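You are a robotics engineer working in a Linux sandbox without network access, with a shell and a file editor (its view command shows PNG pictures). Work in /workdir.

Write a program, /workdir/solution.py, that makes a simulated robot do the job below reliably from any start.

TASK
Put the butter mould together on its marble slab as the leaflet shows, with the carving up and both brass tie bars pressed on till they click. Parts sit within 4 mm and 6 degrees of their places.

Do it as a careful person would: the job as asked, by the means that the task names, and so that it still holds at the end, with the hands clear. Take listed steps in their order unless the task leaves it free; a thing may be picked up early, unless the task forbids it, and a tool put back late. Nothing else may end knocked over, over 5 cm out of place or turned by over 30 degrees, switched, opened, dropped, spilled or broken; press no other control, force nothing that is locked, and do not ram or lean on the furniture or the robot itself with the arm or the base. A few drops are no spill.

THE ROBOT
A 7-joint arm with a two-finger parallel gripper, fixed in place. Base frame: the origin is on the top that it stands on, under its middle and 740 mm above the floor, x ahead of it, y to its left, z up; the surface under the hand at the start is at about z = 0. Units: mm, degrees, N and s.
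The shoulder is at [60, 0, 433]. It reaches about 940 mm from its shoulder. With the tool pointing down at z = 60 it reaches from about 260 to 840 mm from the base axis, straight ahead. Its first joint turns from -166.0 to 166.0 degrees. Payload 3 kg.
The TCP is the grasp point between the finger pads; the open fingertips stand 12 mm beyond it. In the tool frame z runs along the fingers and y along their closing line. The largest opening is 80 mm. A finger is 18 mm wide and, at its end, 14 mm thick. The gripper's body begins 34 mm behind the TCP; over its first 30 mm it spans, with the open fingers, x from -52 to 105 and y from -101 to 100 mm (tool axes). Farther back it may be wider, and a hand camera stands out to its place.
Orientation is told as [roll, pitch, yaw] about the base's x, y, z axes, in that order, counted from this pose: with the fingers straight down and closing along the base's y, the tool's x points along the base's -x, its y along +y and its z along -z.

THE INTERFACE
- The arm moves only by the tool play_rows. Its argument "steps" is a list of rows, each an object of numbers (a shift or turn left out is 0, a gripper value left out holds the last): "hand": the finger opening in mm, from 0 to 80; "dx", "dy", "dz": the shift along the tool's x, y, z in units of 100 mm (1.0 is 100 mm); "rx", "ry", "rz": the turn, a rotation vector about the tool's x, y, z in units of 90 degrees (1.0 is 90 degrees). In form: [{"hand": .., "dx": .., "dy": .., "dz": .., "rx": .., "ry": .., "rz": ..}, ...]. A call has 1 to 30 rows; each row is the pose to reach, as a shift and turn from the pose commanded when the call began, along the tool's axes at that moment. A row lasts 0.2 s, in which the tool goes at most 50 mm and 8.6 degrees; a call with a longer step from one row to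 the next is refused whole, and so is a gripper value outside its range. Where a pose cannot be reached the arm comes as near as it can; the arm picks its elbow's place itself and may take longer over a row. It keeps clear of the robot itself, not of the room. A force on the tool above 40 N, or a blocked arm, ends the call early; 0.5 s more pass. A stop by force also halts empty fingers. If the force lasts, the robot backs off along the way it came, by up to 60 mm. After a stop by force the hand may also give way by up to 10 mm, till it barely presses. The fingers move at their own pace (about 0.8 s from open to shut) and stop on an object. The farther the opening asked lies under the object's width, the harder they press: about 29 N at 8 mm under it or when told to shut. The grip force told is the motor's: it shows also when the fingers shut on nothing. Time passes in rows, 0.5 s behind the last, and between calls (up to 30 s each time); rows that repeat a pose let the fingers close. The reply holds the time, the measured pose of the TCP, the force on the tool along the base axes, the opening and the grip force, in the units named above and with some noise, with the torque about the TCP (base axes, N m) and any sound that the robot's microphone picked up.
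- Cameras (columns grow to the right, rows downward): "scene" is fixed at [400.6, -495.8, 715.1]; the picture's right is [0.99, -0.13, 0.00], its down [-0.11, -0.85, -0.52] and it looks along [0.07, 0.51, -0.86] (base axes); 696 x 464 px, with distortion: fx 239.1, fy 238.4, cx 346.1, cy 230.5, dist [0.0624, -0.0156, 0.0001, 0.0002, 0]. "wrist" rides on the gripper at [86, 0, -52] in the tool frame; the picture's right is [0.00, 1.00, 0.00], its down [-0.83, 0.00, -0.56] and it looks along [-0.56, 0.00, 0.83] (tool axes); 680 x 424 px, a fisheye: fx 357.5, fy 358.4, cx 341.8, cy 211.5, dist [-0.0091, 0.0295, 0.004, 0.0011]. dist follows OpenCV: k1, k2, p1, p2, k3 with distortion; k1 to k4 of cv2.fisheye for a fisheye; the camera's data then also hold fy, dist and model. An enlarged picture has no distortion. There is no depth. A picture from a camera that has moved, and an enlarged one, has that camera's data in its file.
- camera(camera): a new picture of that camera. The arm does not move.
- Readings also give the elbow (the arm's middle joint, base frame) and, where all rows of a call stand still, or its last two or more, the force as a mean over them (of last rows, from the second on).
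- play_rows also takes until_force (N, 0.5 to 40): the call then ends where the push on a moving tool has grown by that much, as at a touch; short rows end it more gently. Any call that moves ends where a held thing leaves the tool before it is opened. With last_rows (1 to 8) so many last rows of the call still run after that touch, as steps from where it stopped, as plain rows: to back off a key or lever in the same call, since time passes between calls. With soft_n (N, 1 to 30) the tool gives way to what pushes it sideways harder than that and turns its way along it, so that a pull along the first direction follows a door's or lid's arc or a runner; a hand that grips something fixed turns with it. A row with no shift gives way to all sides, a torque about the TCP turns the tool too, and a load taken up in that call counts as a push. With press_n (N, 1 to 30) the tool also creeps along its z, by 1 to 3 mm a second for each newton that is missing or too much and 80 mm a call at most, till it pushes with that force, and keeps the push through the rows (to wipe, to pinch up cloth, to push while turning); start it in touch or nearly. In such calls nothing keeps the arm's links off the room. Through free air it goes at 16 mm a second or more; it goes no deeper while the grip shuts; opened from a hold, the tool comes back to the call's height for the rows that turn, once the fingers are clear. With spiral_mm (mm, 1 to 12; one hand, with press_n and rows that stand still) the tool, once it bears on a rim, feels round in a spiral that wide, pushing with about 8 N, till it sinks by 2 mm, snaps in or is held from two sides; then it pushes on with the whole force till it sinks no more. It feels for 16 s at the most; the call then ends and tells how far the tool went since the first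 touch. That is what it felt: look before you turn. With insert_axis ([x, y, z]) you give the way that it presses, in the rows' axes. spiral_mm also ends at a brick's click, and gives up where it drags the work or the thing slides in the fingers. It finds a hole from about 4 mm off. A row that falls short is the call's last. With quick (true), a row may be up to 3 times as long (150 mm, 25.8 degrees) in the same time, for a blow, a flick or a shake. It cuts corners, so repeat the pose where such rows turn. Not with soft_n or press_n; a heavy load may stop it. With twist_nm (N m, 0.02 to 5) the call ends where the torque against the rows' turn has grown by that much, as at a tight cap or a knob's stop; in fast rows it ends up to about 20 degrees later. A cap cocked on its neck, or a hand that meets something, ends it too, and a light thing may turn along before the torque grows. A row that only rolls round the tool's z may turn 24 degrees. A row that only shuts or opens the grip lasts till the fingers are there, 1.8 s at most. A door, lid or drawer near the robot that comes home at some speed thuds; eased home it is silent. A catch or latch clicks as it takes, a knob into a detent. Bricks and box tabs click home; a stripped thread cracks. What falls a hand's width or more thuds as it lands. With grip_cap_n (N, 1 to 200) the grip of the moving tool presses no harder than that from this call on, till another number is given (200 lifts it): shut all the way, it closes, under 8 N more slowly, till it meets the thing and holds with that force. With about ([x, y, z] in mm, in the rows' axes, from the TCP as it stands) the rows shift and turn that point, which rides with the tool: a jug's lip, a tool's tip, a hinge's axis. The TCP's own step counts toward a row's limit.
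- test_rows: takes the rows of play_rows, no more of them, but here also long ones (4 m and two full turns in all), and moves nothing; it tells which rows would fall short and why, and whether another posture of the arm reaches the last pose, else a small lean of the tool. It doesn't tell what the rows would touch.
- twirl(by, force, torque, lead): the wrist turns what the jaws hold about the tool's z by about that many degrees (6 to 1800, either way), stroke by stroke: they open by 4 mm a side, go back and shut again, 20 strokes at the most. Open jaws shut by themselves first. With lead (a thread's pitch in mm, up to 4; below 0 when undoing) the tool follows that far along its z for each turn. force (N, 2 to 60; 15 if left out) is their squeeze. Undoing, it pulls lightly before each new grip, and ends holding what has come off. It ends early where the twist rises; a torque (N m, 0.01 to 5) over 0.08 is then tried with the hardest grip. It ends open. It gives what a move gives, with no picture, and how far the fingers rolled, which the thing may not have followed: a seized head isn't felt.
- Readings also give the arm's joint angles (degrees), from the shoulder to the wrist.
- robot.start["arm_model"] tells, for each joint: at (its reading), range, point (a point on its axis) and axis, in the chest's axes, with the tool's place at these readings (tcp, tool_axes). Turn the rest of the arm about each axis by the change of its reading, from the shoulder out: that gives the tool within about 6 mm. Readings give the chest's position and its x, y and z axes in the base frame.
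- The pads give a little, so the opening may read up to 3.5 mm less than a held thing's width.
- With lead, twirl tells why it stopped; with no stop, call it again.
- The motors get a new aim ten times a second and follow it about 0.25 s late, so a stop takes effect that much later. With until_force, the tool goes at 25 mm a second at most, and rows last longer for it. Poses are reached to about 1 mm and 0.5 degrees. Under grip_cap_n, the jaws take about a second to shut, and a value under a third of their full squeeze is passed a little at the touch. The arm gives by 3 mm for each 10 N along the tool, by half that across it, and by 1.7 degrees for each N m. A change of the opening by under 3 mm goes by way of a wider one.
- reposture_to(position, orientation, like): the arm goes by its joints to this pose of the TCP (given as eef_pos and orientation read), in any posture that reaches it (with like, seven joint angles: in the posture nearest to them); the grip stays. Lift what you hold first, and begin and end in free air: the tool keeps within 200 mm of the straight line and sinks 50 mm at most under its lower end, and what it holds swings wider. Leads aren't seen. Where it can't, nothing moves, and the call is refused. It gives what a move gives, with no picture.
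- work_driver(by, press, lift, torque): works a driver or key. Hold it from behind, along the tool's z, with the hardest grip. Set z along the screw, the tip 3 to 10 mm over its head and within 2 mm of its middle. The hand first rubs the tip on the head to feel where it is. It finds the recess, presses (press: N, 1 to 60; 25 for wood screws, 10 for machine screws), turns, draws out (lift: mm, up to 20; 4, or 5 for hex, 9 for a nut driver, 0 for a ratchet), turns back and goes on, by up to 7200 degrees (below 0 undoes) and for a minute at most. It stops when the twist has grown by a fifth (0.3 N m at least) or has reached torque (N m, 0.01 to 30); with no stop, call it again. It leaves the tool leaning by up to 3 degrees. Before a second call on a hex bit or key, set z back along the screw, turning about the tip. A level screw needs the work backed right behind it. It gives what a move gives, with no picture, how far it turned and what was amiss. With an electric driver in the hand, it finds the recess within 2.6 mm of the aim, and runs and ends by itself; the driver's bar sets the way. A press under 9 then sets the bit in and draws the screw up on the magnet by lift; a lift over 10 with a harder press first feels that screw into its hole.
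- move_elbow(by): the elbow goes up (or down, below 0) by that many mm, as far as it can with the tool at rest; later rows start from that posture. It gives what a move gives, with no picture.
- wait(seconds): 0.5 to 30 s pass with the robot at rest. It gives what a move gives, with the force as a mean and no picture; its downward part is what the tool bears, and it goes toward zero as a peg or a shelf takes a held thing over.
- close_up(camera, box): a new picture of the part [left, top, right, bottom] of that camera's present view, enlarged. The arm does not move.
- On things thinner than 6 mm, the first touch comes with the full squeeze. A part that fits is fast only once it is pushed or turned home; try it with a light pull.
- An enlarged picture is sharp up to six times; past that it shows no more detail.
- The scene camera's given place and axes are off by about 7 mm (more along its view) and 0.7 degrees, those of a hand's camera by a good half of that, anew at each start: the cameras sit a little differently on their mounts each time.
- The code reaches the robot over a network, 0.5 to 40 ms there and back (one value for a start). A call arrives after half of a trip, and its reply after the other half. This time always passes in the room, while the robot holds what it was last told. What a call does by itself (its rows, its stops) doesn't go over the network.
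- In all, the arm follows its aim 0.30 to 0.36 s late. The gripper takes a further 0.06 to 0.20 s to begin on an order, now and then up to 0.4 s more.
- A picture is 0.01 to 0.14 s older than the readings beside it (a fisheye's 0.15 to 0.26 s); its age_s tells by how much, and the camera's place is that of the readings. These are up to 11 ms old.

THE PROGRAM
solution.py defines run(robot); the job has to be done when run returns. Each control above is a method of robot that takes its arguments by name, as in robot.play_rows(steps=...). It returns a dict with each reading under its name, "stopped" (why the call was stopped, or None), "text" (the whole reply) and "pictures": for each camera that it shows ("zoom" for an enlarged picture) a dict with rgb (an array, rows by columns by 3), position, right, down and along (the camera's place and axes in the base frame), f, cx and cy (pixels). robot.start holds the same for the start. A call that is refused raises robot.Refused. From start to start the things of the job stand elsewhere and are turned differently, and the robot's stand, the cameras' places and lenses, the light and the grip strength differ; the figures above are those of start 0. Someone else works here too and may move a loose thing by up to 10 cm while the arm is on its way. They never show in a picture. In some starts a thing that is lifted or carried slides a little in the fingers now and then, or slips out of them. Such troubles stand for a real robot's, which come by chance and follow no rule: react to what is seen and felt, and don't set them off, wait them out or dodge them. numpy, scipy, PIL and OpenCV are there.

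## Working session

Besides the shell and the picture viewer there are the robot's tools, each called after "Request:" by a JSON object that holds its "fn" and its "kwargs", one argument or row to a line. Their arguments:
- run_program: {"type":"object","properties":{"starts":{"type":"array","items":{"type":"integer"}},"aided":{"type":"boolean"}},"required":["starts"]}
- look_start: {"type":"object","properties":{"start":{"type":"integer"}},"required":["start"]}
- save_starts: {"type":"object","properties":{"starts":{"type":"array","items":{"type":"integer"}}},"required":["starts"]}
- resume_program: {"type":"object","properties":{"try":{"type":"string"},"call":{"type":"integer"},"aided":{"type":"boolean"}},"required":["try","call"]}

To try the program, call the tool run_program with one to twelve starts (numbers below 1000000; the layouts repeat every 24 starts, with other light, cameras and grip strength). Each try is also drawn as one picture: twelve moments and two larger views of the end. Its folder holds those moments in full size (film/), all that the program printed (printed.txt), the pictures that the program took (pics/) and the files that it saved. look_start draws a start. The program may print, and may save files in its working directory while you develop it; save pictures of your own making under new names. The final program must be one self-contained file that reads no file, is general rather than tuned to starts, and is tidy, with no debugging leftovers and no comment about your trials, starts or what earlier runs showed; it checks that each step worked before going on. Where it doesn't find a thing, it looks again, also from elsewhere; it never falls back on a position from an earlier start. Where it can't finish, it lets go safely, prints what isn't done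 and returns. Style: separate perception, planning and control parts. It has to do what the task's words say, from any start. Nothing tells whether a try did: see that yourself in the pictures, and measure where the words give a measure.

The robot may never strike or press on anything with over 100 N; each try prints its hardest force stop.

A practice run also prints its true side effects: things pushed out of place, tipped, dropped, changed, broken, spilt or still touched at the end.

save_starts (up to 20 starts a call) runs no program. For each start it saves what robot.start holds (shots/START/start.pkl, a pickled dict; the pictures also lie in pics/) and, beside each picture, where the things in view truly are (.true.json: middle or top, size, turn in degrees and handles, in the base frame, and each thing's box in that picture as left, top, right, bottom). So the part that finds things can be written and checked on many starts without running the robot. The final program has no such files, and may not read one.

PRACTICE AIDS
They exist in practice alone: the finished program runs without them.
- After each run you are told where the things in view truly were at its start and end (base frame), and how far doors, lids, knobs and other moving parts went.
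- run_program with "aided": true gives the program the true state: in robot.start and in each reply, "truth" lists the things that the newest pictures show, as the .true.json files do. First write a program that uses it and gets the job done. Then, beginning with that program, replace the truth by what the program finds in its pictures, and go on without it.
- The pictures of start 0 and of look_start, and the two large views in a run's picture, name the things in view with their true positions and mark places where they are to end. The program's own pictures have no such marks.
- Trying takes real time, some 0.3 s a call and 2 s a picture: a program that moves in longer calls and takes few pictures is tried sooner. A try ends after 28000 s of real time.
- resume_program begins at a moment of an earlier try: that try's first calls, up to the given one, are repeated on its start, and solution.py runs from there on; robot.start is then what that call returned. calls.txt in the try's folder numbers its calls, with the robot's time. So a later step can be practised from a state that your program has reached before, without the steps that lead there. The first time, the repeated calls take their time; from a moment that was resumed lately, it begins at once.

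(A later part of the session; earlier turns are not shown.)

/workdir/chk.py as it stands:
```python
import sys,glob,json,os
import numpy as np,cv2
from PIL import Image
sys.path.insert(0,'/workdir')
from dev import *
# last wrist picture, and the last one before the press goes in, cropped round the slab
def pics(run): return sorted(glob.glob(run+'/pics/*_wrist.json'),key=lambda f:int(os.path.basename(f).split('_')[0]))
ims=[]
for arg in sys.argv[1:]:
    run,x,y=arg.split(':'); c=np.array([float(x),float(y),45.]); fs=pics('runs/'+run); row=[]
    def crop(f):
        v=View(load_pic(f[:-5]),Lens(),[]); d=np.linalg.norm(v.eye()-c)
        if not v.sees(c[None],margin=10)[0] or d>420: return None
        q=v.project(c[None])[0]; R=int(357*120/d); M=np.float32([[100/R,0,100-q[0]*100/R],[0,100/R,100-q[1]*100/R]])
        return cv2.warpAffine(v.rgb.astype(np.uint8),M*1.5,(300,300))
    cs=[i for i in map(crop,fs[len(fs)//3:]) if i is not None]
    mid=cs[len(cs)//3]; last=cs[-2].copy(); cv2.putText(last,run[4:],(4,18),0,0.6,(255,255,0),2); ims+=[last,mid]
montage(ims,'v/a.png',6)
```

View /workdir/v/a.png

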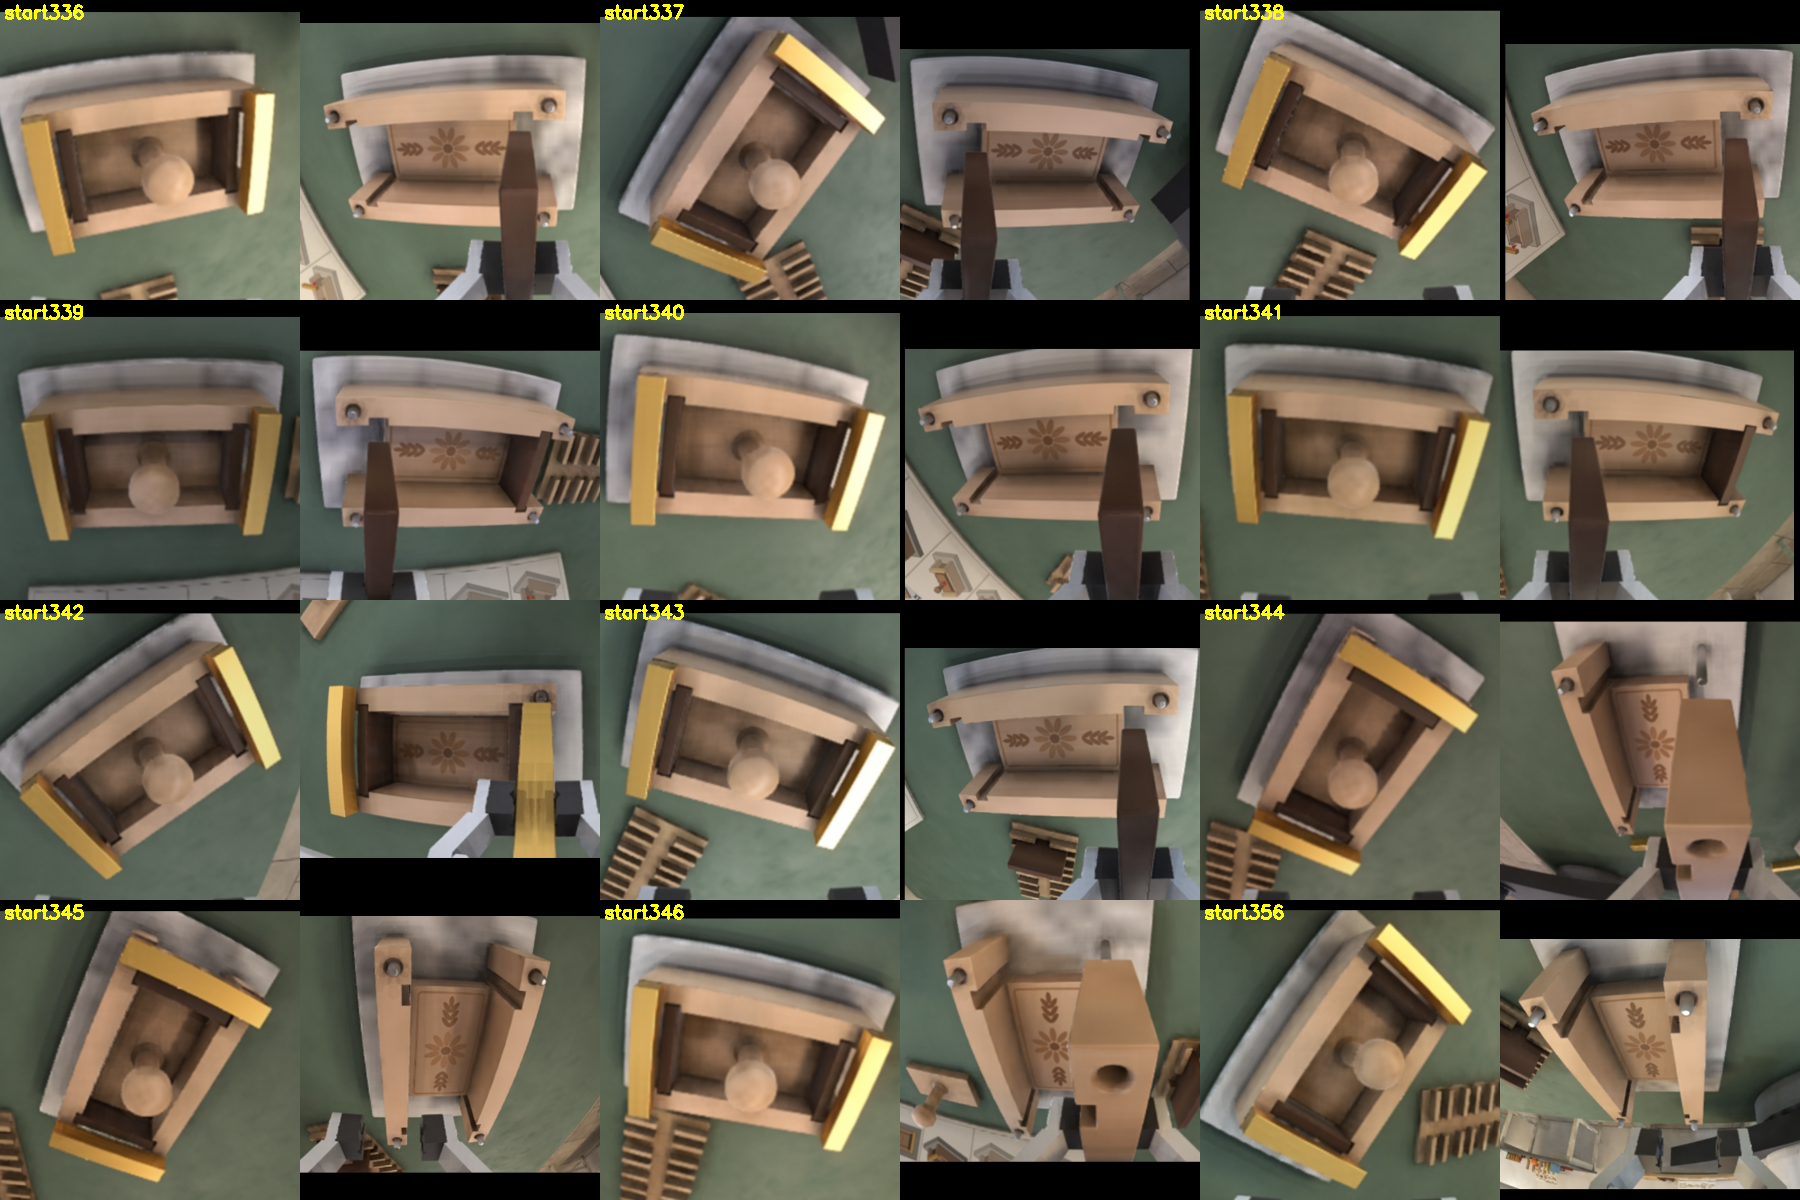

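Request:
{"fn": "run_program", "kwargs": {
  "starts": [347,348,349,350,351,352,353,354,355,357,358,359]
}}

```text
start 347: the program ran to its end; ended at 1024 s after 579 calls; force stops 0; side effects: none; picture: runs/055_start347/film.png
truly, at the start (base frame, mm): marble slab middle [490.0, 190.0, 43.0], turned -126.0 degrees; carved plate middle [200.0, 9.0, 8.0], turned 135.0 degrees; grooved side board middle [806.0, 423.0, 32.0], turned 137.0 degrees; dark end board middle [737.0, 351.0, 32.0], turned -133.0 degrees; grooved side board middle [519.0, 492.0, 26.0], turned 59.0 degrees; dark end board middle [707.0, 319.0, 32.0], turned -133.0 degrees; butter press middle [358.0, 16.0, 37.0], turned -144.0 degrees; brass tie bar middle [338.0, -141.0, 8.0], turned 6.0 degrees; brass tie bar middle [284.0, 125.0, 8.0], turned -65.0 degrees; butter mould leaflet middle [725.0, 27.0, 133.0], turned -149.0 degrees
truly, at the end (base frame, mm): marble slab middle [490.0, 190.0, 43.0], turned -126.0 degrees; grooved side board middle [459.0, 213.0, 50.0], turned -126.0 degrees; dark end board middle [527.0, 238.0, 50.0], turned -125.0 degrees; grooved side board middle [523.0, 167.0, 50.0], turned -126.0 degrees; dark end board middle [456.0, 140.0, 50.0], turned -125.0 degrees; butter press middle [490.0, 189.0, 77.0], turned -126.0 degrees; brass tie bar middle [535.0, 251.0, 84.0], turned 54.0 degrees; brass tie bar middle [446.0, 129.0, 84.0], turned 54.0 degrees; butter mould leaflet middle [725.0, 27.0, 133.0], turned -149.0 degrees; board stand middle [772.0, 387.0, 9.0], turned -134.0 degrees
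Trying again: the carved plate slipped out of the fingers
Trying again: the side board slipped out of the fingers
Trying again: the side board slipped out of the fingers
Trying again: the end board is no longer at its place
The butter mould is put together.

start 348: the program ran to its end; ended at 1091 s after 617 calls; force stops 1, the hardest at 40 N; side effects: none; picture: runs/055_start348/film.png
truly, at the start (base frame, mm): marble slab middle [349.0, 98.0, 43.0], turned 152.0 degrees; carved plate middle [247.0, -73.0, 8.0], turned -116.0 degrees; grooved side board middle [815.0, 296.0, 26.0], turned 126.0 degrees; dark end board middle [596.0, 188.0, 32.0], turned -127.0 degrees; grooved side board middle [625.0, 226.0, 32.0], turned 143.0 degrees; dark end board middle [570.0, 152.0, 32.0], turned -127.0 degrees; butter press middle [335.0, -149.0, 37.0], turned -134.0 degrees; brass tie bar middle [308.0, -265.0, 8.0], turned 47.0 degrees; brass tie bar middle [179.0, -201.0, 8.0], turned -131.0 degrees
truly, at the end (base frame, mm): marble slab middle [348.0, 98.0, 43.0], turned 151.0 degrees; carved plate middle [348.0, 98.0, 32.0], turned 152.0 degrees; grooved side board middle [366.0, 133.0, 50.0], turned 151.0 degrees; dark end board middle [295.0, 126.0, 50.0], turned 152.0 degrees; grooved side board middle [329.0, 63.0, 50.0], turned -29.0 degrees; dark end board middle [400.0, 68.0, 50.0], turned 152.0 degrees; butter press middle [349.0, 98.0, 77.0], turned -29.0 degrees; brass tie bar middle [282.0, 134.0, 84.0], turned 152.0 degrees; brass tie bar middle [414.0, 62.0, 84.0], turned -28.0 degrees; board stand middle [613.0, 210.0, 9.0], turned -127.0 degrees; butter mould leaflet middle [687.0, -105.0, 133.0], turned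 -124.0 degrees
Trying again: the carved plate slipped out of the fingers
Trying again: the tie bar slipped out of the fingers
Trying again: the tie bar did not go in
Trying again: the tie bar did not go in
The butter mould is put together.

start 349: the program ran to its end; ended at 729 s after 432 calls; force stops 0; side effects: none; picture: runs/055_start349/film.png
truly, at the start (base frame, mm): marble slab middle [493.0, 222.0, 43.0], turned 131.0 degrees; carved plate middle [358.0, 100.0, 8.0], turned -115.0 degrees; grooved side board middle [736.0, 402.0, 32.0], turned 131.0 degrees; dark end board middle [660.0, 337.0, 32.0], turned -139.0 degrees; grooved side board middle [696.0, 368.0, 32.0], turned 131.0 degrees; dark end board middle [627.0, 308.0, 32.0], turned -139.0 degrees; butter press middle [420.0, -38.0, 37.0], turned 47.0 degrees; brass tie bar middle [251.0, -137.0, 8.0], turned -34.0 degrees; brass tie bar middle [352.0, -144.0, 8.0], turned -22.0 degrees; butter mould leaflet middle [668.0, -30.0, 133.0], turned -128.0 degrees
truly, at the end (base frame, mm): marble slab middle [493.0, 222.0, 43.0], turned 131.0 degrees; carved plate middle [493.0, 222.0, 32.0], turned -49.0 degrees; grooved side board middle [522.0, 247.0, 50.0], turned 131.0 degrees; dark end board middle [453.0, 267.0, 50.0], turned 131.0 degrees; grooved side board middle [463.0, 196.0, 50.0], turned -49.0 degrees; dark end board middle [531.0, 176.0, 50.0], turned 131.0 degrees; butter press middle [494.0, 221.0, 77.0], turned 131.0 degrees; brass tie bar middle [542.0, 165.0, 84.0], turned -49.0 degrees; brass tie bar middle [444.0, 279.0, 84.0], turned -49.0 degrees; butter mould leaflet middle [668.0, -30.0, 133.0], turned -128.0 degrees; board stand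 middle [679.0, 353.0, 9.0], turned -140.0 degrees
Trying again: the hand was held up on its way
The butter mould is put together.

start 350: the program ran to its end; ended at 1122 s after 655 calls; force stops 0; side effects: none; picture: runs/055_start350/film.png
truly, at the start (base frame, mm): marble slab middle [416.0, -126.0, 43.0], turned -76.0 degrees; carved plate middle [196.0, -47.0, 8.0], turned 179.0 degrees; grooved side board middle [755.0, -196.0, 32.0], turned 97.0 degrees; dark end board middle [656.0, -209.0, 32.0], turned -173.0 degrees; grooved side board middle [851.0, -155.0, 26.0], turned 93.0 degrees; dark end board middle [612.0, -215.0, 32.0], turned -173.0 degrees; butter press middle [146.0, -241.0, 37.0], turned -139.0 degrees; brass tie bar middle [275.0, -285.0, 8.0], turned 80.0 degrees; brass tie bar middle [31.0, -247.0, 8.0], turned -7.0 degrees; board stand middle [684.0, -205.0, 9.0], turned -173.0 degrees
truly, at the end (base frame, mm): marble slab middle [441.0, -204.0, 43.0], turned -77.0 degrees; grooved side board middle [402.0, -213.0, 50.0], turned -77.0 degrees; dark end board middle [427.0, -145.0, 50.0], turned 104.0 degrees; grooved side board middle [479.0, -195.0, 50.0], turned 103.0 degrees; dark end board middle [453.0, -262.0, 50.0], turned 103.0 degrees; butter press middle [440.0, -204.0, 77.0], turned -77.0 degrees; brass tie bar middle [457.0, -277.0, 84.0], turned 103.0 degrees; brass tie bar middle [424.0, -131.0, 84.0], turned 103.0 degrees; butter mould leaflet middle [387.0, -443.0, 133.0], turned 175.0 degrees; board stand middle [686.0, -205.0, 9.0], turned -173.0 degrees
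Trying again: the carved plate slipped out of the fingers
Trying again: the hand was held up on its way
Trying again: the carved plate slipped out of the fingers
The butter mould is put together.

start 351: the program ran to its end; ended at 730 s after 457 calls; force stops 0; side effects: none; picture: runs/055_start351/film.png
truly, at the start (base frame, mm): marble slab middle [576.0, 201.0, 43.0], turned -134.0 degrees; carved plate middle [363.0, 175.0, 8.0], turned -129.0 degrees; grooved side board middle [471.0, 387.0, 26.0], turned 1.0 degrees; dark end board middle [803.0, 294.0, 32.0], turned -132.0 degrees; grooved side board middle [684.0, 462.0, 26.0], turned 89.0 degrees; dark end board middle [774.0, 261.0, 32.0], turned -132.0 degrees; butter press middle [528.0, -118.0, 37.0], turned 130.0 degrees; brass tie bar middle [431.0, 20.0, 8.0], turned 131.0 degrees; brass tie bar middle [282.0, -45.0, 8.0], turned -100.0 degrees; butter mould leaflet middle [804.0, 10.0, 133.0], turned -140.0 degrees
truly, at the end (base frame, mm): marble slab middle [576.0, 202.0, 43.0], turned -134.0 degrees; carved plate middle [576.0, 202.0, 32.0], turned -134.0 degrees; grooved side board middle [605.0, 174.0, 50.0], turned 46.0 degrees; dark end board middle [619.0, 244.0, 50.0], turned -133.0 degrees; grooved side board middle [548.0, 228.0, 50.0], turned -134.0 degrees; dark end board middle [535.0, 158.0, 50.0], turned -133.0 degrees; butter press middle [578.0, 201.0, 77.0], turned -134.0 degrees; brass tie bar middle [524.0, 148.0, 84.0], turned -134.0 degrees; brass tie bar middle [629.0, 255.0, 84.0], turned 46.0 degrees; butter mould leaflet middle [804.0, 10.0, 133.0], turned -140.0 degrees; board stand middle [820.0, 313.0, 9.0], turned -132.0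 degrees
Trying again: the hand was held up on its way
The butter mould is put together.

start 352: the program ran to its end; ended at 573 s after 358 calls; force stops 0; side effects: none; picture: runs/055_start352/film.png
truly, at the start (base frame, mm): marble slab middle [412.0, 293.0, 43.0], turned -41.0 degrees; carved plate middle [385.0, 27.0, 8.0], turned -162.0 degrees; grooved side board middle [715.0, 417.0, 32.0], turned 131.0 degrees; dark end board middle [640.0, 351.0, 32.0], turned -139.0 degrees; grooved side board middle [676.0, 382.0, 32.0], turned 131.0 degrees; dark end board middle [607.0, 322.0, 32.0], turned -139.0 degrees; butter press middle [332.0, -149.0, 37.0], turned -30.0 degrees; brass tie bar middle [195.0, -51.0, 8.0], turned 112.0 degrees; brass tie bar middle [273.0, 85.0, 8.0], turned 142.0 degrees; board stand middle [661.0, 369.0, 9.0], turned -139.0 degrees; butter mould leaflet middle [704.0, 29.0, 133.0], turned -142.0 degrees
truly, at the end (base frame, mm): marble slab middle [412.0, 293.0, 43.0], turned -41.0 degrees; grooved side board middle [386.0, 263.0, 50.0], turned -41.0 degrees; dark end board middle [456.0, 253.0, 50.0], turned 140.0 degrees; grooved side board middle [437.0, 322.0, 50.0], turned 139.0 degrees; dark end board middle [366.0, 332.0, 50.0], turned 140.0 degrees; butter press middle [412.0, 293.0, 77.0], turned -41.0 degrees; brass tie bar middle [469.0, 243.0, 84.0], turned 139.0 degrees; brass tie bar middle [356.0, 342.0, 84.0], turned 139.0 degrees; board stand middle [660.0, 368.0, 9.0], turned -139.0 degrees; butter mould leaflet middle [704.0, 29.0, 133.0], turned -142.0 degrees
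The butter mould is put together.

start 353: the program ran to its end; ended at 674 s after 443 calls; force stops 0; side effects: none; picture: runs/055_start353/film.png
truly, at the start (base frame, mm): marble slab middle [314.0, 356.0, 43.0], turned 88.0 degrees; carved plate middle [249.0, 164.0, 8.0], turned -102.0 degrees; grooved side board middle [123.0, 740.0, 26.0], turned 168.0 degrees; dark end board middle [308.0, 585.0, 32.0], turned -94.0 degrees; grooved side board middle [154.0, 522.0, 26.0], turned -100.0 degrees; dark end board middle [305.0, 541.0, 32.0], turned -94.0 degrees; butter press middle [480.0, 90.0, 37.0], turned -59.0 degrees; brass tie bar middle [328.0, 168.0, 8.0], turned -174.0 degrees; brass tie bar middle [264.0, -94.0, 8.0], turned 87.0 degrees; butter mould leaflet middle [516.0, 447.0, 133.0], turned -87.0 degrees
truly, at the end (base frame, mm): marble slab middle [314.0, 356.0, 43.0], turned 88.0 degrees; carved plate middle [314.0, 356.0, 32.0], turned -92.0 degrees; grooved side board middle [353.0, 355.0, 50.0], turned 88.0 degrees; dark end board middle [312.0, 296.0, 50.0], turned -92.0 degrees; grooved side board middle [275.0, 357.0, 50.0], turned -92.0 degrees; dark end board middle [317.0, 416.0, 50.0], turned -92.0 degrees; butter press middle [313.0, 355.0, 77.0], turned -91.0 degrees; brass tie bar middle [311.0, 281.0, 84.0], turned -92.0 degrees; brass tie bar middle [316.0, 431.0, 84.0], turned -92.0 degrees; butter mould leaflet middle [516.0, 447.0, 133.0], turned -87.0 degrees; board stand middle [310.0, 615.0, 9.0], turned -94.0 degrees
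Trying again: the butter press is no longer at its place
The butter mould is put together.

start 354: the program ran to its end; ended at 679 s after 421 calls; force stops 0; side effects: none; picture: runs/055_start354/film.png
truly, at the start (base frame, mm): marble slab middle [522.0, -238.0, 43.0], turned 91.0 degrees; carved plate middle [197.0, -220.0, 8.0], turned 176.0 degrees; grooved side board middle [833.0, -321.0, 32.0], turned 98.0 degrees; dark end board middle [734.0, -336.0, 32.0], turned -172.0 degrees; grooved side board middle [781.0, -329.0, 32.0], turned 98.0 degrees; dark end board middle [690.0, -342.0, 32.0], turned -172.0 degrees; butter press middle [267.0, -363.0, 37.0], turned -82.0 degrees; brass tie bar middle [180.0, -368.0, 8.0], turned 175.0 degrees; brass tie bar middle [9.0, -276.0, 8.0], turned 100.0 degrees; butter mould leaflet middle [519.0, -547.0, 133.0], turned -180.0 degrees
truly, at the end (base frame, mm): marble slab middle [522.0, -238.0, 43.0], turned 91.0 degrees; grooved side board middle [561.0, -237.0, 50.0], turned 90.0 degrees; dark end board middle [520.0, -178.0, 50.0], turned 91.0 degrees; grooved side board middle [482.0, -239.0, 50.0], turned -89.0 degrees; dark end board middle [521.0, -299.0, 50.0], turned 92.0 degrees; butter press middle [521.0, -238.0, 77.0], turned -89.0 degrees; brass tie bar middle [523.0, -313.0, 84.0], turned -89.0 degrees; brass tie bar middle [521.0, -163.0, 84.0], turned 91.0 degrees; butter mould leaflet middle [519.0, -547.0, 133.0], turned -180.0 degrees; board stand middle [759.0, -332.0, 9.0], turned -172.0 degrees
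Trying again: the end board slipped out of the fingers
Trying again: the tie bar slipped out of the fingers
The butter mould is put together.

start 355: the program ran to its end; ended at 804 s after 458 calls; force stops 0; side effects: none; picture: runs/055_start355/film.png
truly, at the start (base frame, mm): marble slab middle [419.0, 53.0, 43.0], turned -128.0 degrees; carved plate middle [205.0, -8.0, 8.0], turned -124.0 degrees; grooved side board middle [287.0, 186.0, 26.0], turned -121.0 degrees; dark end board middle [563.0, 308.0, 32.0], turned -159.0 degrees; grooved side board middle [608.0, 326.0, 32.0], turned 111.0 degrees; dark end board middle [522.0, 292.0, 32.0], turned -159.0 degrees; butter press middle [318.0, -144.0, 37.0], turned -109.0 degrees; brass tie bar middle [154.0, -364.0, 8.0], turned 70.0 degrees; brass tie bar middle [48.0, -205.0, 8.0], turned -51.0 degrees; butter mould leaflet middle [593.0, -193.0, 133.0], turned -131.0 degrees
truly, at the end (base frame, mm): marble slab middle [419.0, 53.0, 43.0], turned -128.0 degrees; carved plate middle [419.0, 53.0, 32.0], turned 52.0 degrees; grooved side board middle [388.0, 77.0, 50.0], turned -128.0 degrees; dark end board middle [381.0, 6.0, 50.0], turned -128.0 degrees; grooved side board middle [449.0, 28.0, 50.0], turned 52.0 degrees; dark end board middle [456.0, 100.0, 50.0], turned -128.0 degrees; butter press middle [419.0, 53.0, 77.0], turned 52.0 degrees; brass tie bar middle [372.0, -6.0, 84.0], turned 52.0 degrees; brass tie bar middle [465.0, 112.0, 84.0], turned -129.0 degrees; butter mould leaflet middle [593.0, -193.0, 133.0], turned -131.0 degrees; board stand middle [591.0, 319.0, 9.0], turned -158.0 degrees
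Trying again: the hand was held up on its way
The butter mould is put together.

start 357: the program ran to its end; ended at 815 s after 510 calls; force stops 0; side effects: none; picture: runs/055_start357/film.png
truly, at the start (base frame, mm): marble slab middle [202.0, 417.0, 43.0], turned -165.0 degrees; carved plate middle [222.0, 241.0, 8.0], turned -102.0 degrees; grooved side board middle [238.0, 819.0, 32.0], turned -160.0 degrees; dark end board middle [272.0, 725.0, 32.0], turned -70.0 degrees; grooved side board middle [269.0, 601.0, 26.0], turned 167.0 degrees; dark end board middle [287.0, 684.0, 32.0], turned -70.0 degrees; butter press middle [327.0, 225.0, 37.0], turned 89.0 degrees; brass tie bar middle [182.0, 116.0, 8.0], turned 117.0 degrees; brass tie bar middle [298.0, -23.0, 8.0], turned 52.0 degrees; butter mould leaflet middle [509.0, 446.0, 133.0], turned -94.0 degrees; board stand middle [263.0, 751.0, 9.0], turned -70.0 degrees
truly, at the end (base frame, mm): marble slab middle [202.0, 417.0, 43.0], turned -165.0 degrees; carved plate middle [202.0, 417.0, 32.0], turned 15.0 degrees; grooved side board middle [192.0, 454.0, 50.0], turned -165.0 degrees; dark end board middle [144.0, 400.0, 50.0], turned -165.0 degrees; grooved side board middle [212.0, 378.0, 50.0], turned 15.0 degrees; dark end board middle [260.0, 431.0, 50.0], turned -165.0 degrees; butter press middle [203.0, 417.0, 77.0], turned -165.0 degrees; brass tie bar middle [275.0, 436.0, 84.0], turned -165.0 degrees; brass tie bar middle [130.0, 397.0, 84.0], turned -165.0 degrees; butter mould leaflet middle [509.0, 446.0, 133.0], turned -94.0 degrees; board stand middle [263.0, 749.0, 9.0], turned -70.0 degrees
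Trying again: the carved plate slipped out of the fingers
The butter mould is put together.

start 358: the program ran to its end; ended at 643 s after 397 calls; force stops 0; side effects: none; picture: runs/055_start358/film.png
truly, at the start (base frame, mm): marble slab middle [461.0, 103.0, 43.0], turned -134.0 degrees; carved plate middle [265.0, -26.0, 8.0], turned -134.0 degrees; grooved side board middle [814.0, 360.0, 26.0], turned 73.0 degrees; dark end board middle [628.0, 214.0, 32.0], turned -136.0 degrees; grooved side board middle [663.0, 247.0, 32.0], turned 134.0 degrees; dark end board middle [597.0, 183.0, 32.0], turned -136.0 degrees; butter press middle [328.0, -118.0, 37.0], turned -130.0 degrees; brass tie bar middle [199.0, -181.0, 8.0], turned 167.0 degrees; brass tie bar middle [177.0, -264.0, 8.0], turned -142.0 degrees; butter mould leaflet middle [624.0, -153.0, 133.0], turned -149.0 degrees
truly, at the end (base frame, mm): marble slab middle [461.0, 103.0, 43.0], turned -133.0 degrees; grooved side board middle [432.0, 130.0, 50.0], turned -133.0 degrees; dark end board middle [420.0, 59.0, 50.0], turned -132.0 degrees; grooved side board middle [490.0, 77.0, 50.0], turned 46.0 degrees; dark end board middle [503.0, 146.0, 50.0], turned -133.0 degrees; butter press middle [460.0, 104.0, 77.0], turned -133.0 degrees; brass tie bar middle [513.0, 158.0, 84.0], turned -133.0 degrees; brass tie bar middle [410.0, 49.0, 84.0], turned 47.0 degrees; butter mould leaflet middle [624.0, -153.0, 133.0], turned -149.0 degrees; board stand middle [647.0, 232.0, 9.0], turned -136.0 degrees
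Trying again: the slab was not seen at its place
The butter mould is put together.

start 359: the program ran to its end; ended at 716 s after 435 calls; force stops 0; side effects: none; picture: runs/055_start359/film.png
truly, at the start (base frame, mm): marble slab middle [240.0, 477.0, 43.0], turned -97.0 degrees; carved plate middle [126.0, 278.0, 8.0], turned -80.0 degrees; grooved side board middle [361.0, 606.0, 26.0], turned 91.0 degrees; dark end board middle [230.0, 715.0, 32.0], turned -103.0 degrees; grooved side board middle [241.0, 762.0, 32.0], turned 167.0 degrees; dark end board middle [220.0, 672.0, 32.0], turned -103.0 degrees; butter press middle [317.0, 261.0, 37.0], turned -94.0 degrees; brass tie bar middle [357.0, 96.0, 8.0], turned -2.0 degrees; brass tie bar middle [271.0, 25.0, 8.0], turned 87.0 degrees; board stand middle [236.0, 742.0, 9.0], turned -103.0 degrees
truly, at the end (base frame, mm): marble slab middle [240.0, 477.0, 43.0], turned -97.0 degrees; carved plate middle [240.0, 477.0, 32.0], turned 83.0 degrees; grooved side board middle [279.0, 472.0, 50.0], turned 83.0 degrees; dark end board middle [234.0, 418.0, 50.0], turned -97.0 degrees; grooved side board middle [202.0, 482.0, 50.0], turned -97.0 degrees; dark end board middle [249.0, 536.0, 50.0], turned -97.0 degrees; butter press middle [241.0, 476.0, 77.0], turned -97.0 degrees; brass tie bar middle [231.0, 402.0, 84.0], turned 83.0 degrees; brass tie bar middle [250.0, 551.0, 84.0], turned -97.0 degrees; butter mould leaflet middle [526.0, 423.0, 133.0], turned -81.0 degrees; board stand middle [237.0, 743.0, 9.0], turned -103.0 degrees
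Trying again: the carved plate slipped out of the fingers
Trying again: the tie bar slipped out of the fingers
The butter mould is put together.
```

```bash
cd /workdir; python3 chk.py 055_start347:490:190 055_start348:348:98 055_start349:493:222 055_start350:441:-204 055_start351:576:202 055_start352:412:293 055_start353:314:356 055_start354:522:-238 055_start355:419:53 055_start357:202:417 055_start358:461:103 055_start359:240:477; cat runs/05[45]_*/printed.txt | sed 's/the \(carved plate\|side board\|end board\|tie bar\|butter press\)/X/' | sort | uniq -c; grep -l slipped runs/05[45]_*/printed.txt | wc -l; cmp solution.py final_v9.py && cmp solution.py runs/055_start359/solution.py && echo same
```

```text
     24 The butter mould is put together.
      6 Trying again: X did not go in
      3 Trying again: X is no longer at its place
     25 Trying again: X slipped out of the fingers
      2 Trying again: the fingers missed X
      5 Trying again: the hand was held up on its way
      1 Trying again: the slab was not seen at its place
9
same
```

View /workdir/v/a.png

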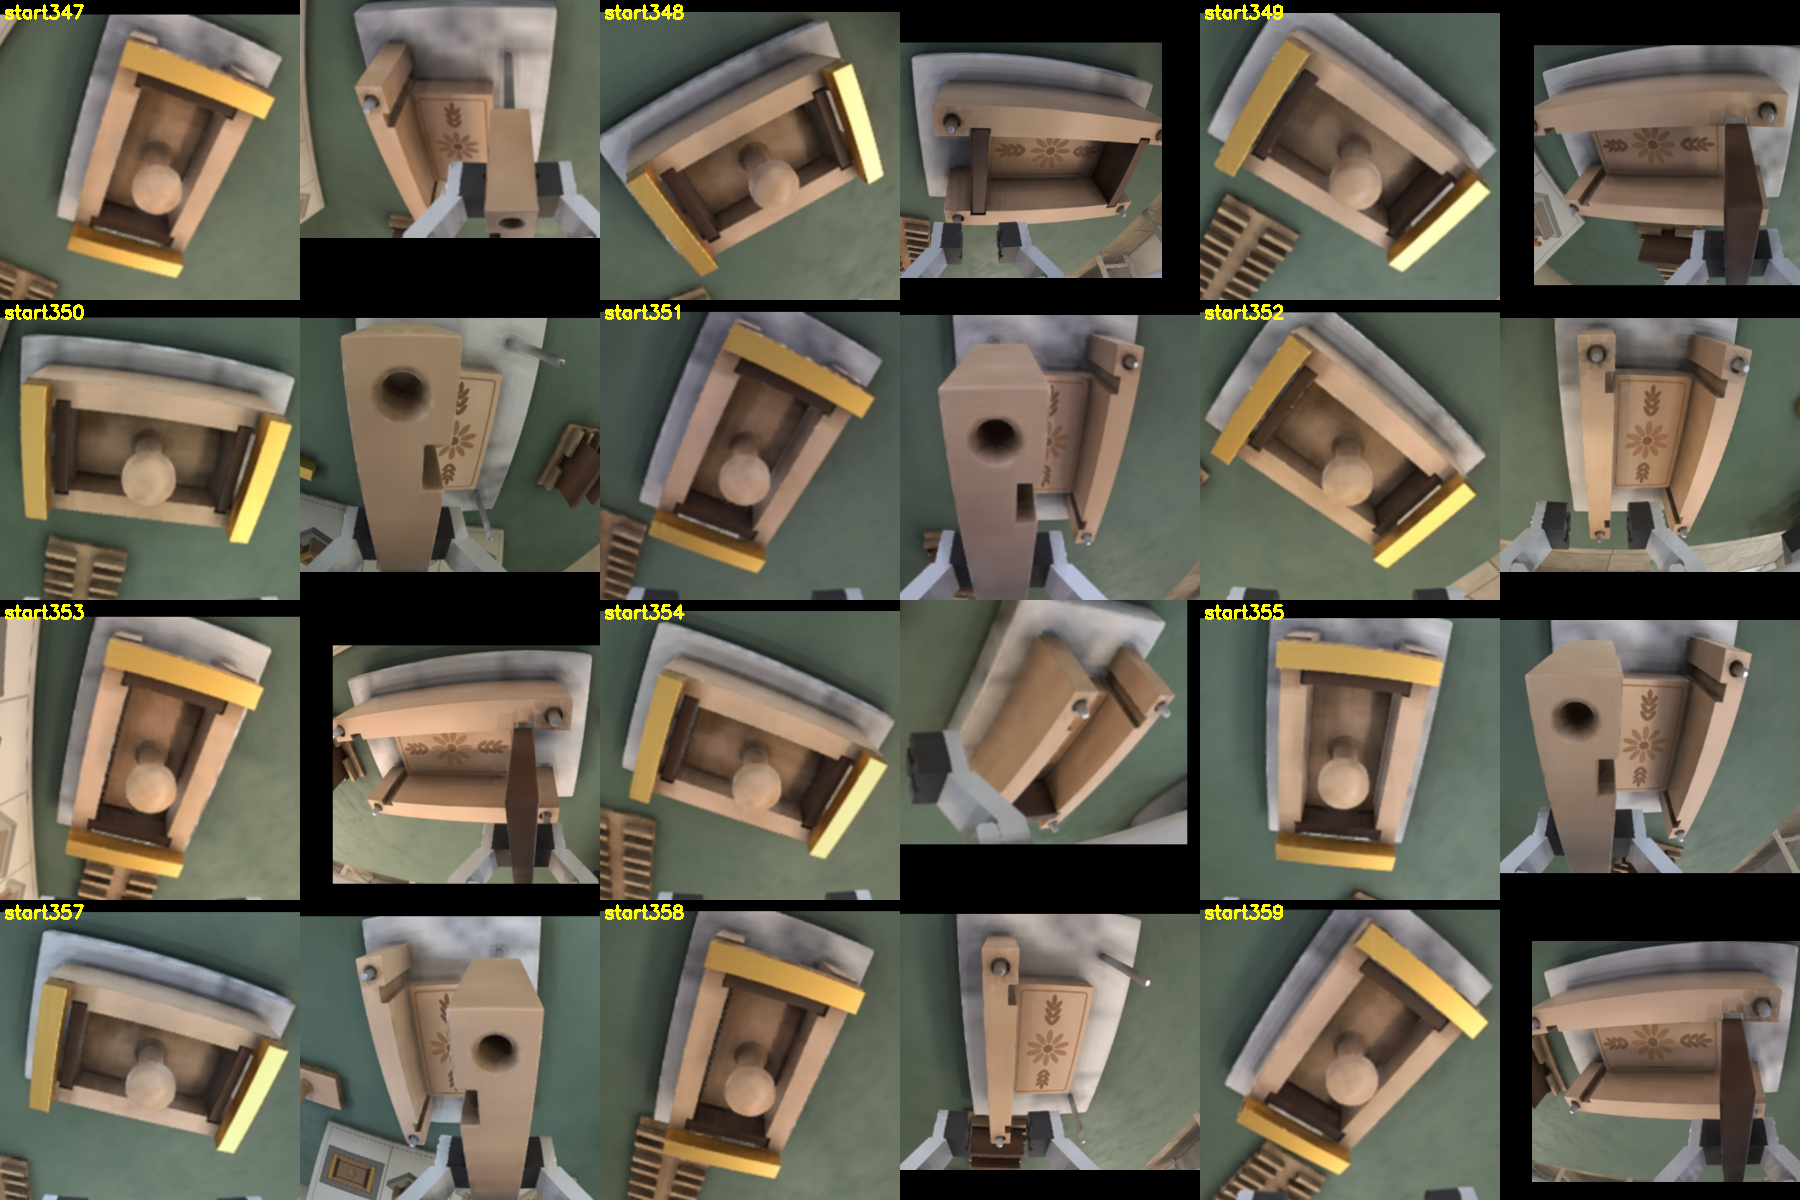

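View /workdir/runs/055_start350/film.png

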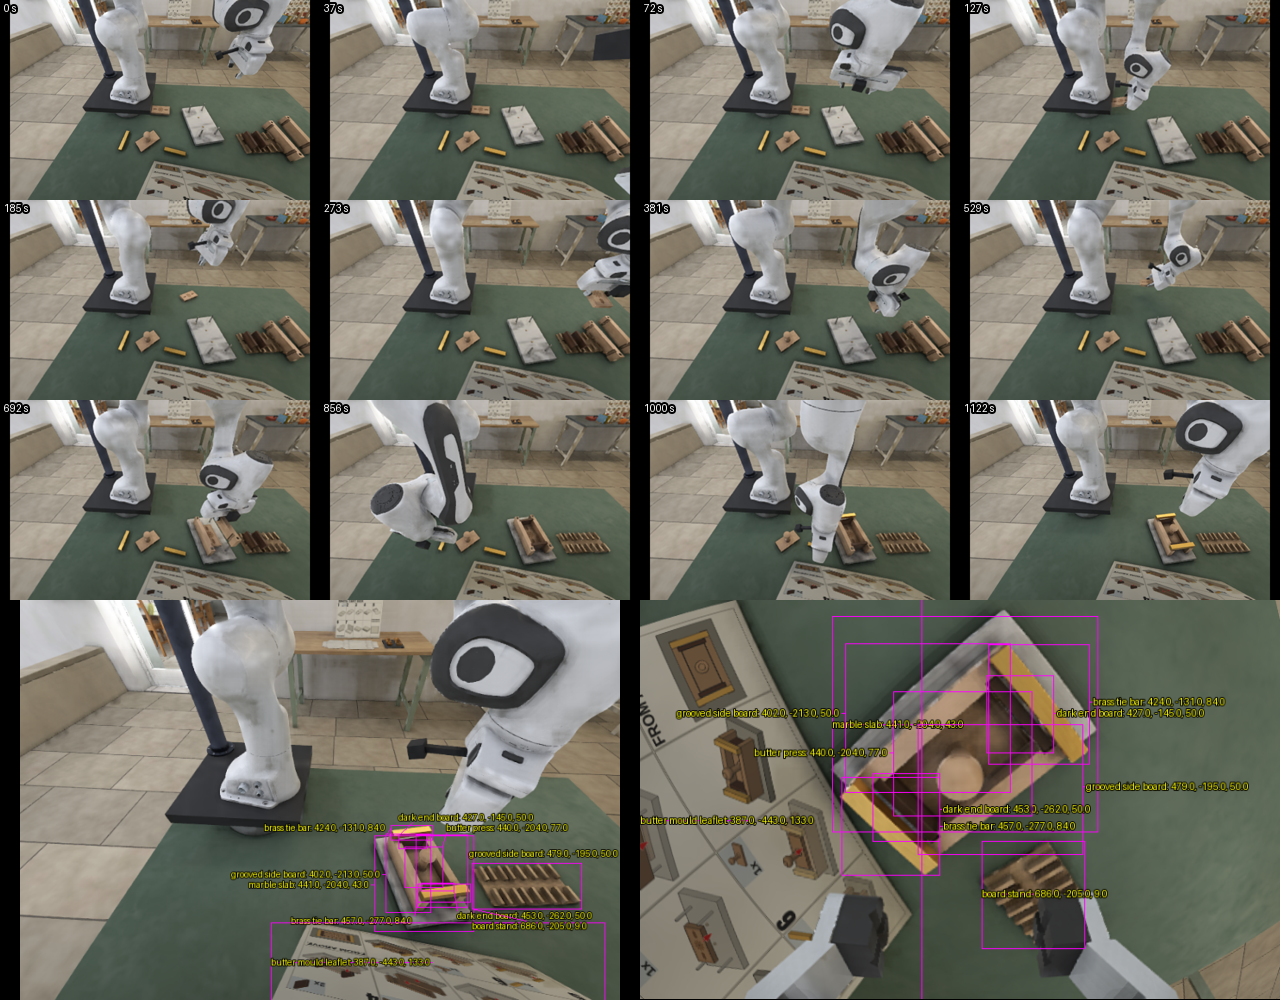

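```bash
cd /workdir; sed 's/ims+=\[last,mid\]/ims+=cs[::max(1,len(cs)\/\/12)][:12]/' chk.py > t34.py; python3 t34.py 055_start354:522:-238; grep -n -i "trial\|start [0-9]\|layout\|debug\|todo" solution.py
```

```text
539:    def votes(self, trials, slope, weights, slack):
540:        """For each trial step of the pose, the weighted sum of the edge strengths near where it puts the points."""
544:        return sum(line.take(np.rint(trials @ rate / self.STEP).astype(int) + self.half, mode="clip")
606:    trials = np.stack(np.meshgrid(*axes), axis=-1).reshape(-1, 6).astype(np.float32)
610:    votes = sum(probe.votes(trials, np.float32(rate), weight, 0.6 * step)
612:    votes = votes * (1 - 0.03 * np.linalg.norm(trials / np.maximum(ranges, 1e-6), axis=1))
613:    return nudged(pose, trials[votes.argmax()], pivot)
840:            trials = np.repeat(poses, tries, axis=0)
841:            steps = self.random.normal(size=(len(trials), 6))
842:            steps *= np.exp(self.random.uniform(*np.log(strides), (len(trials), 1)))
843:            spins = np.einsum("nij,nj->ni", trials[:, :3, :3], steps[:, 3:] / levers)
845:            trials[:, :3, 3] += steps[:, :3]
846:            trials[:, :3, :3] = Rotation.from_rotvec(spins).as_matrix() @ trials[:, :3, :3]
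847:            merits = self.scores(trials).reshape(len(poses), tries)
849:            poses = np.where((merits.max(axis=1) > scores)[:, None, None], trials[best], poses)
```

View /workdir/v/a.png

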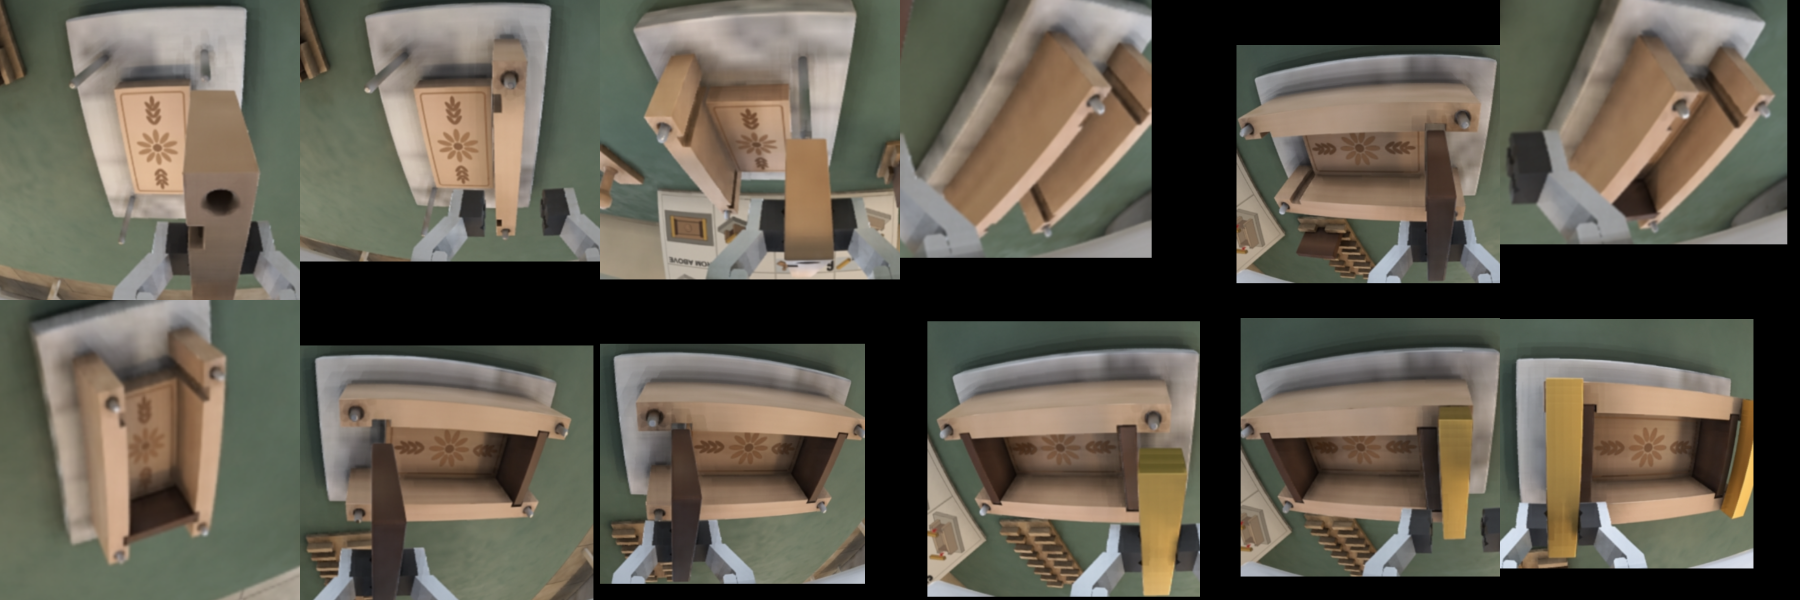

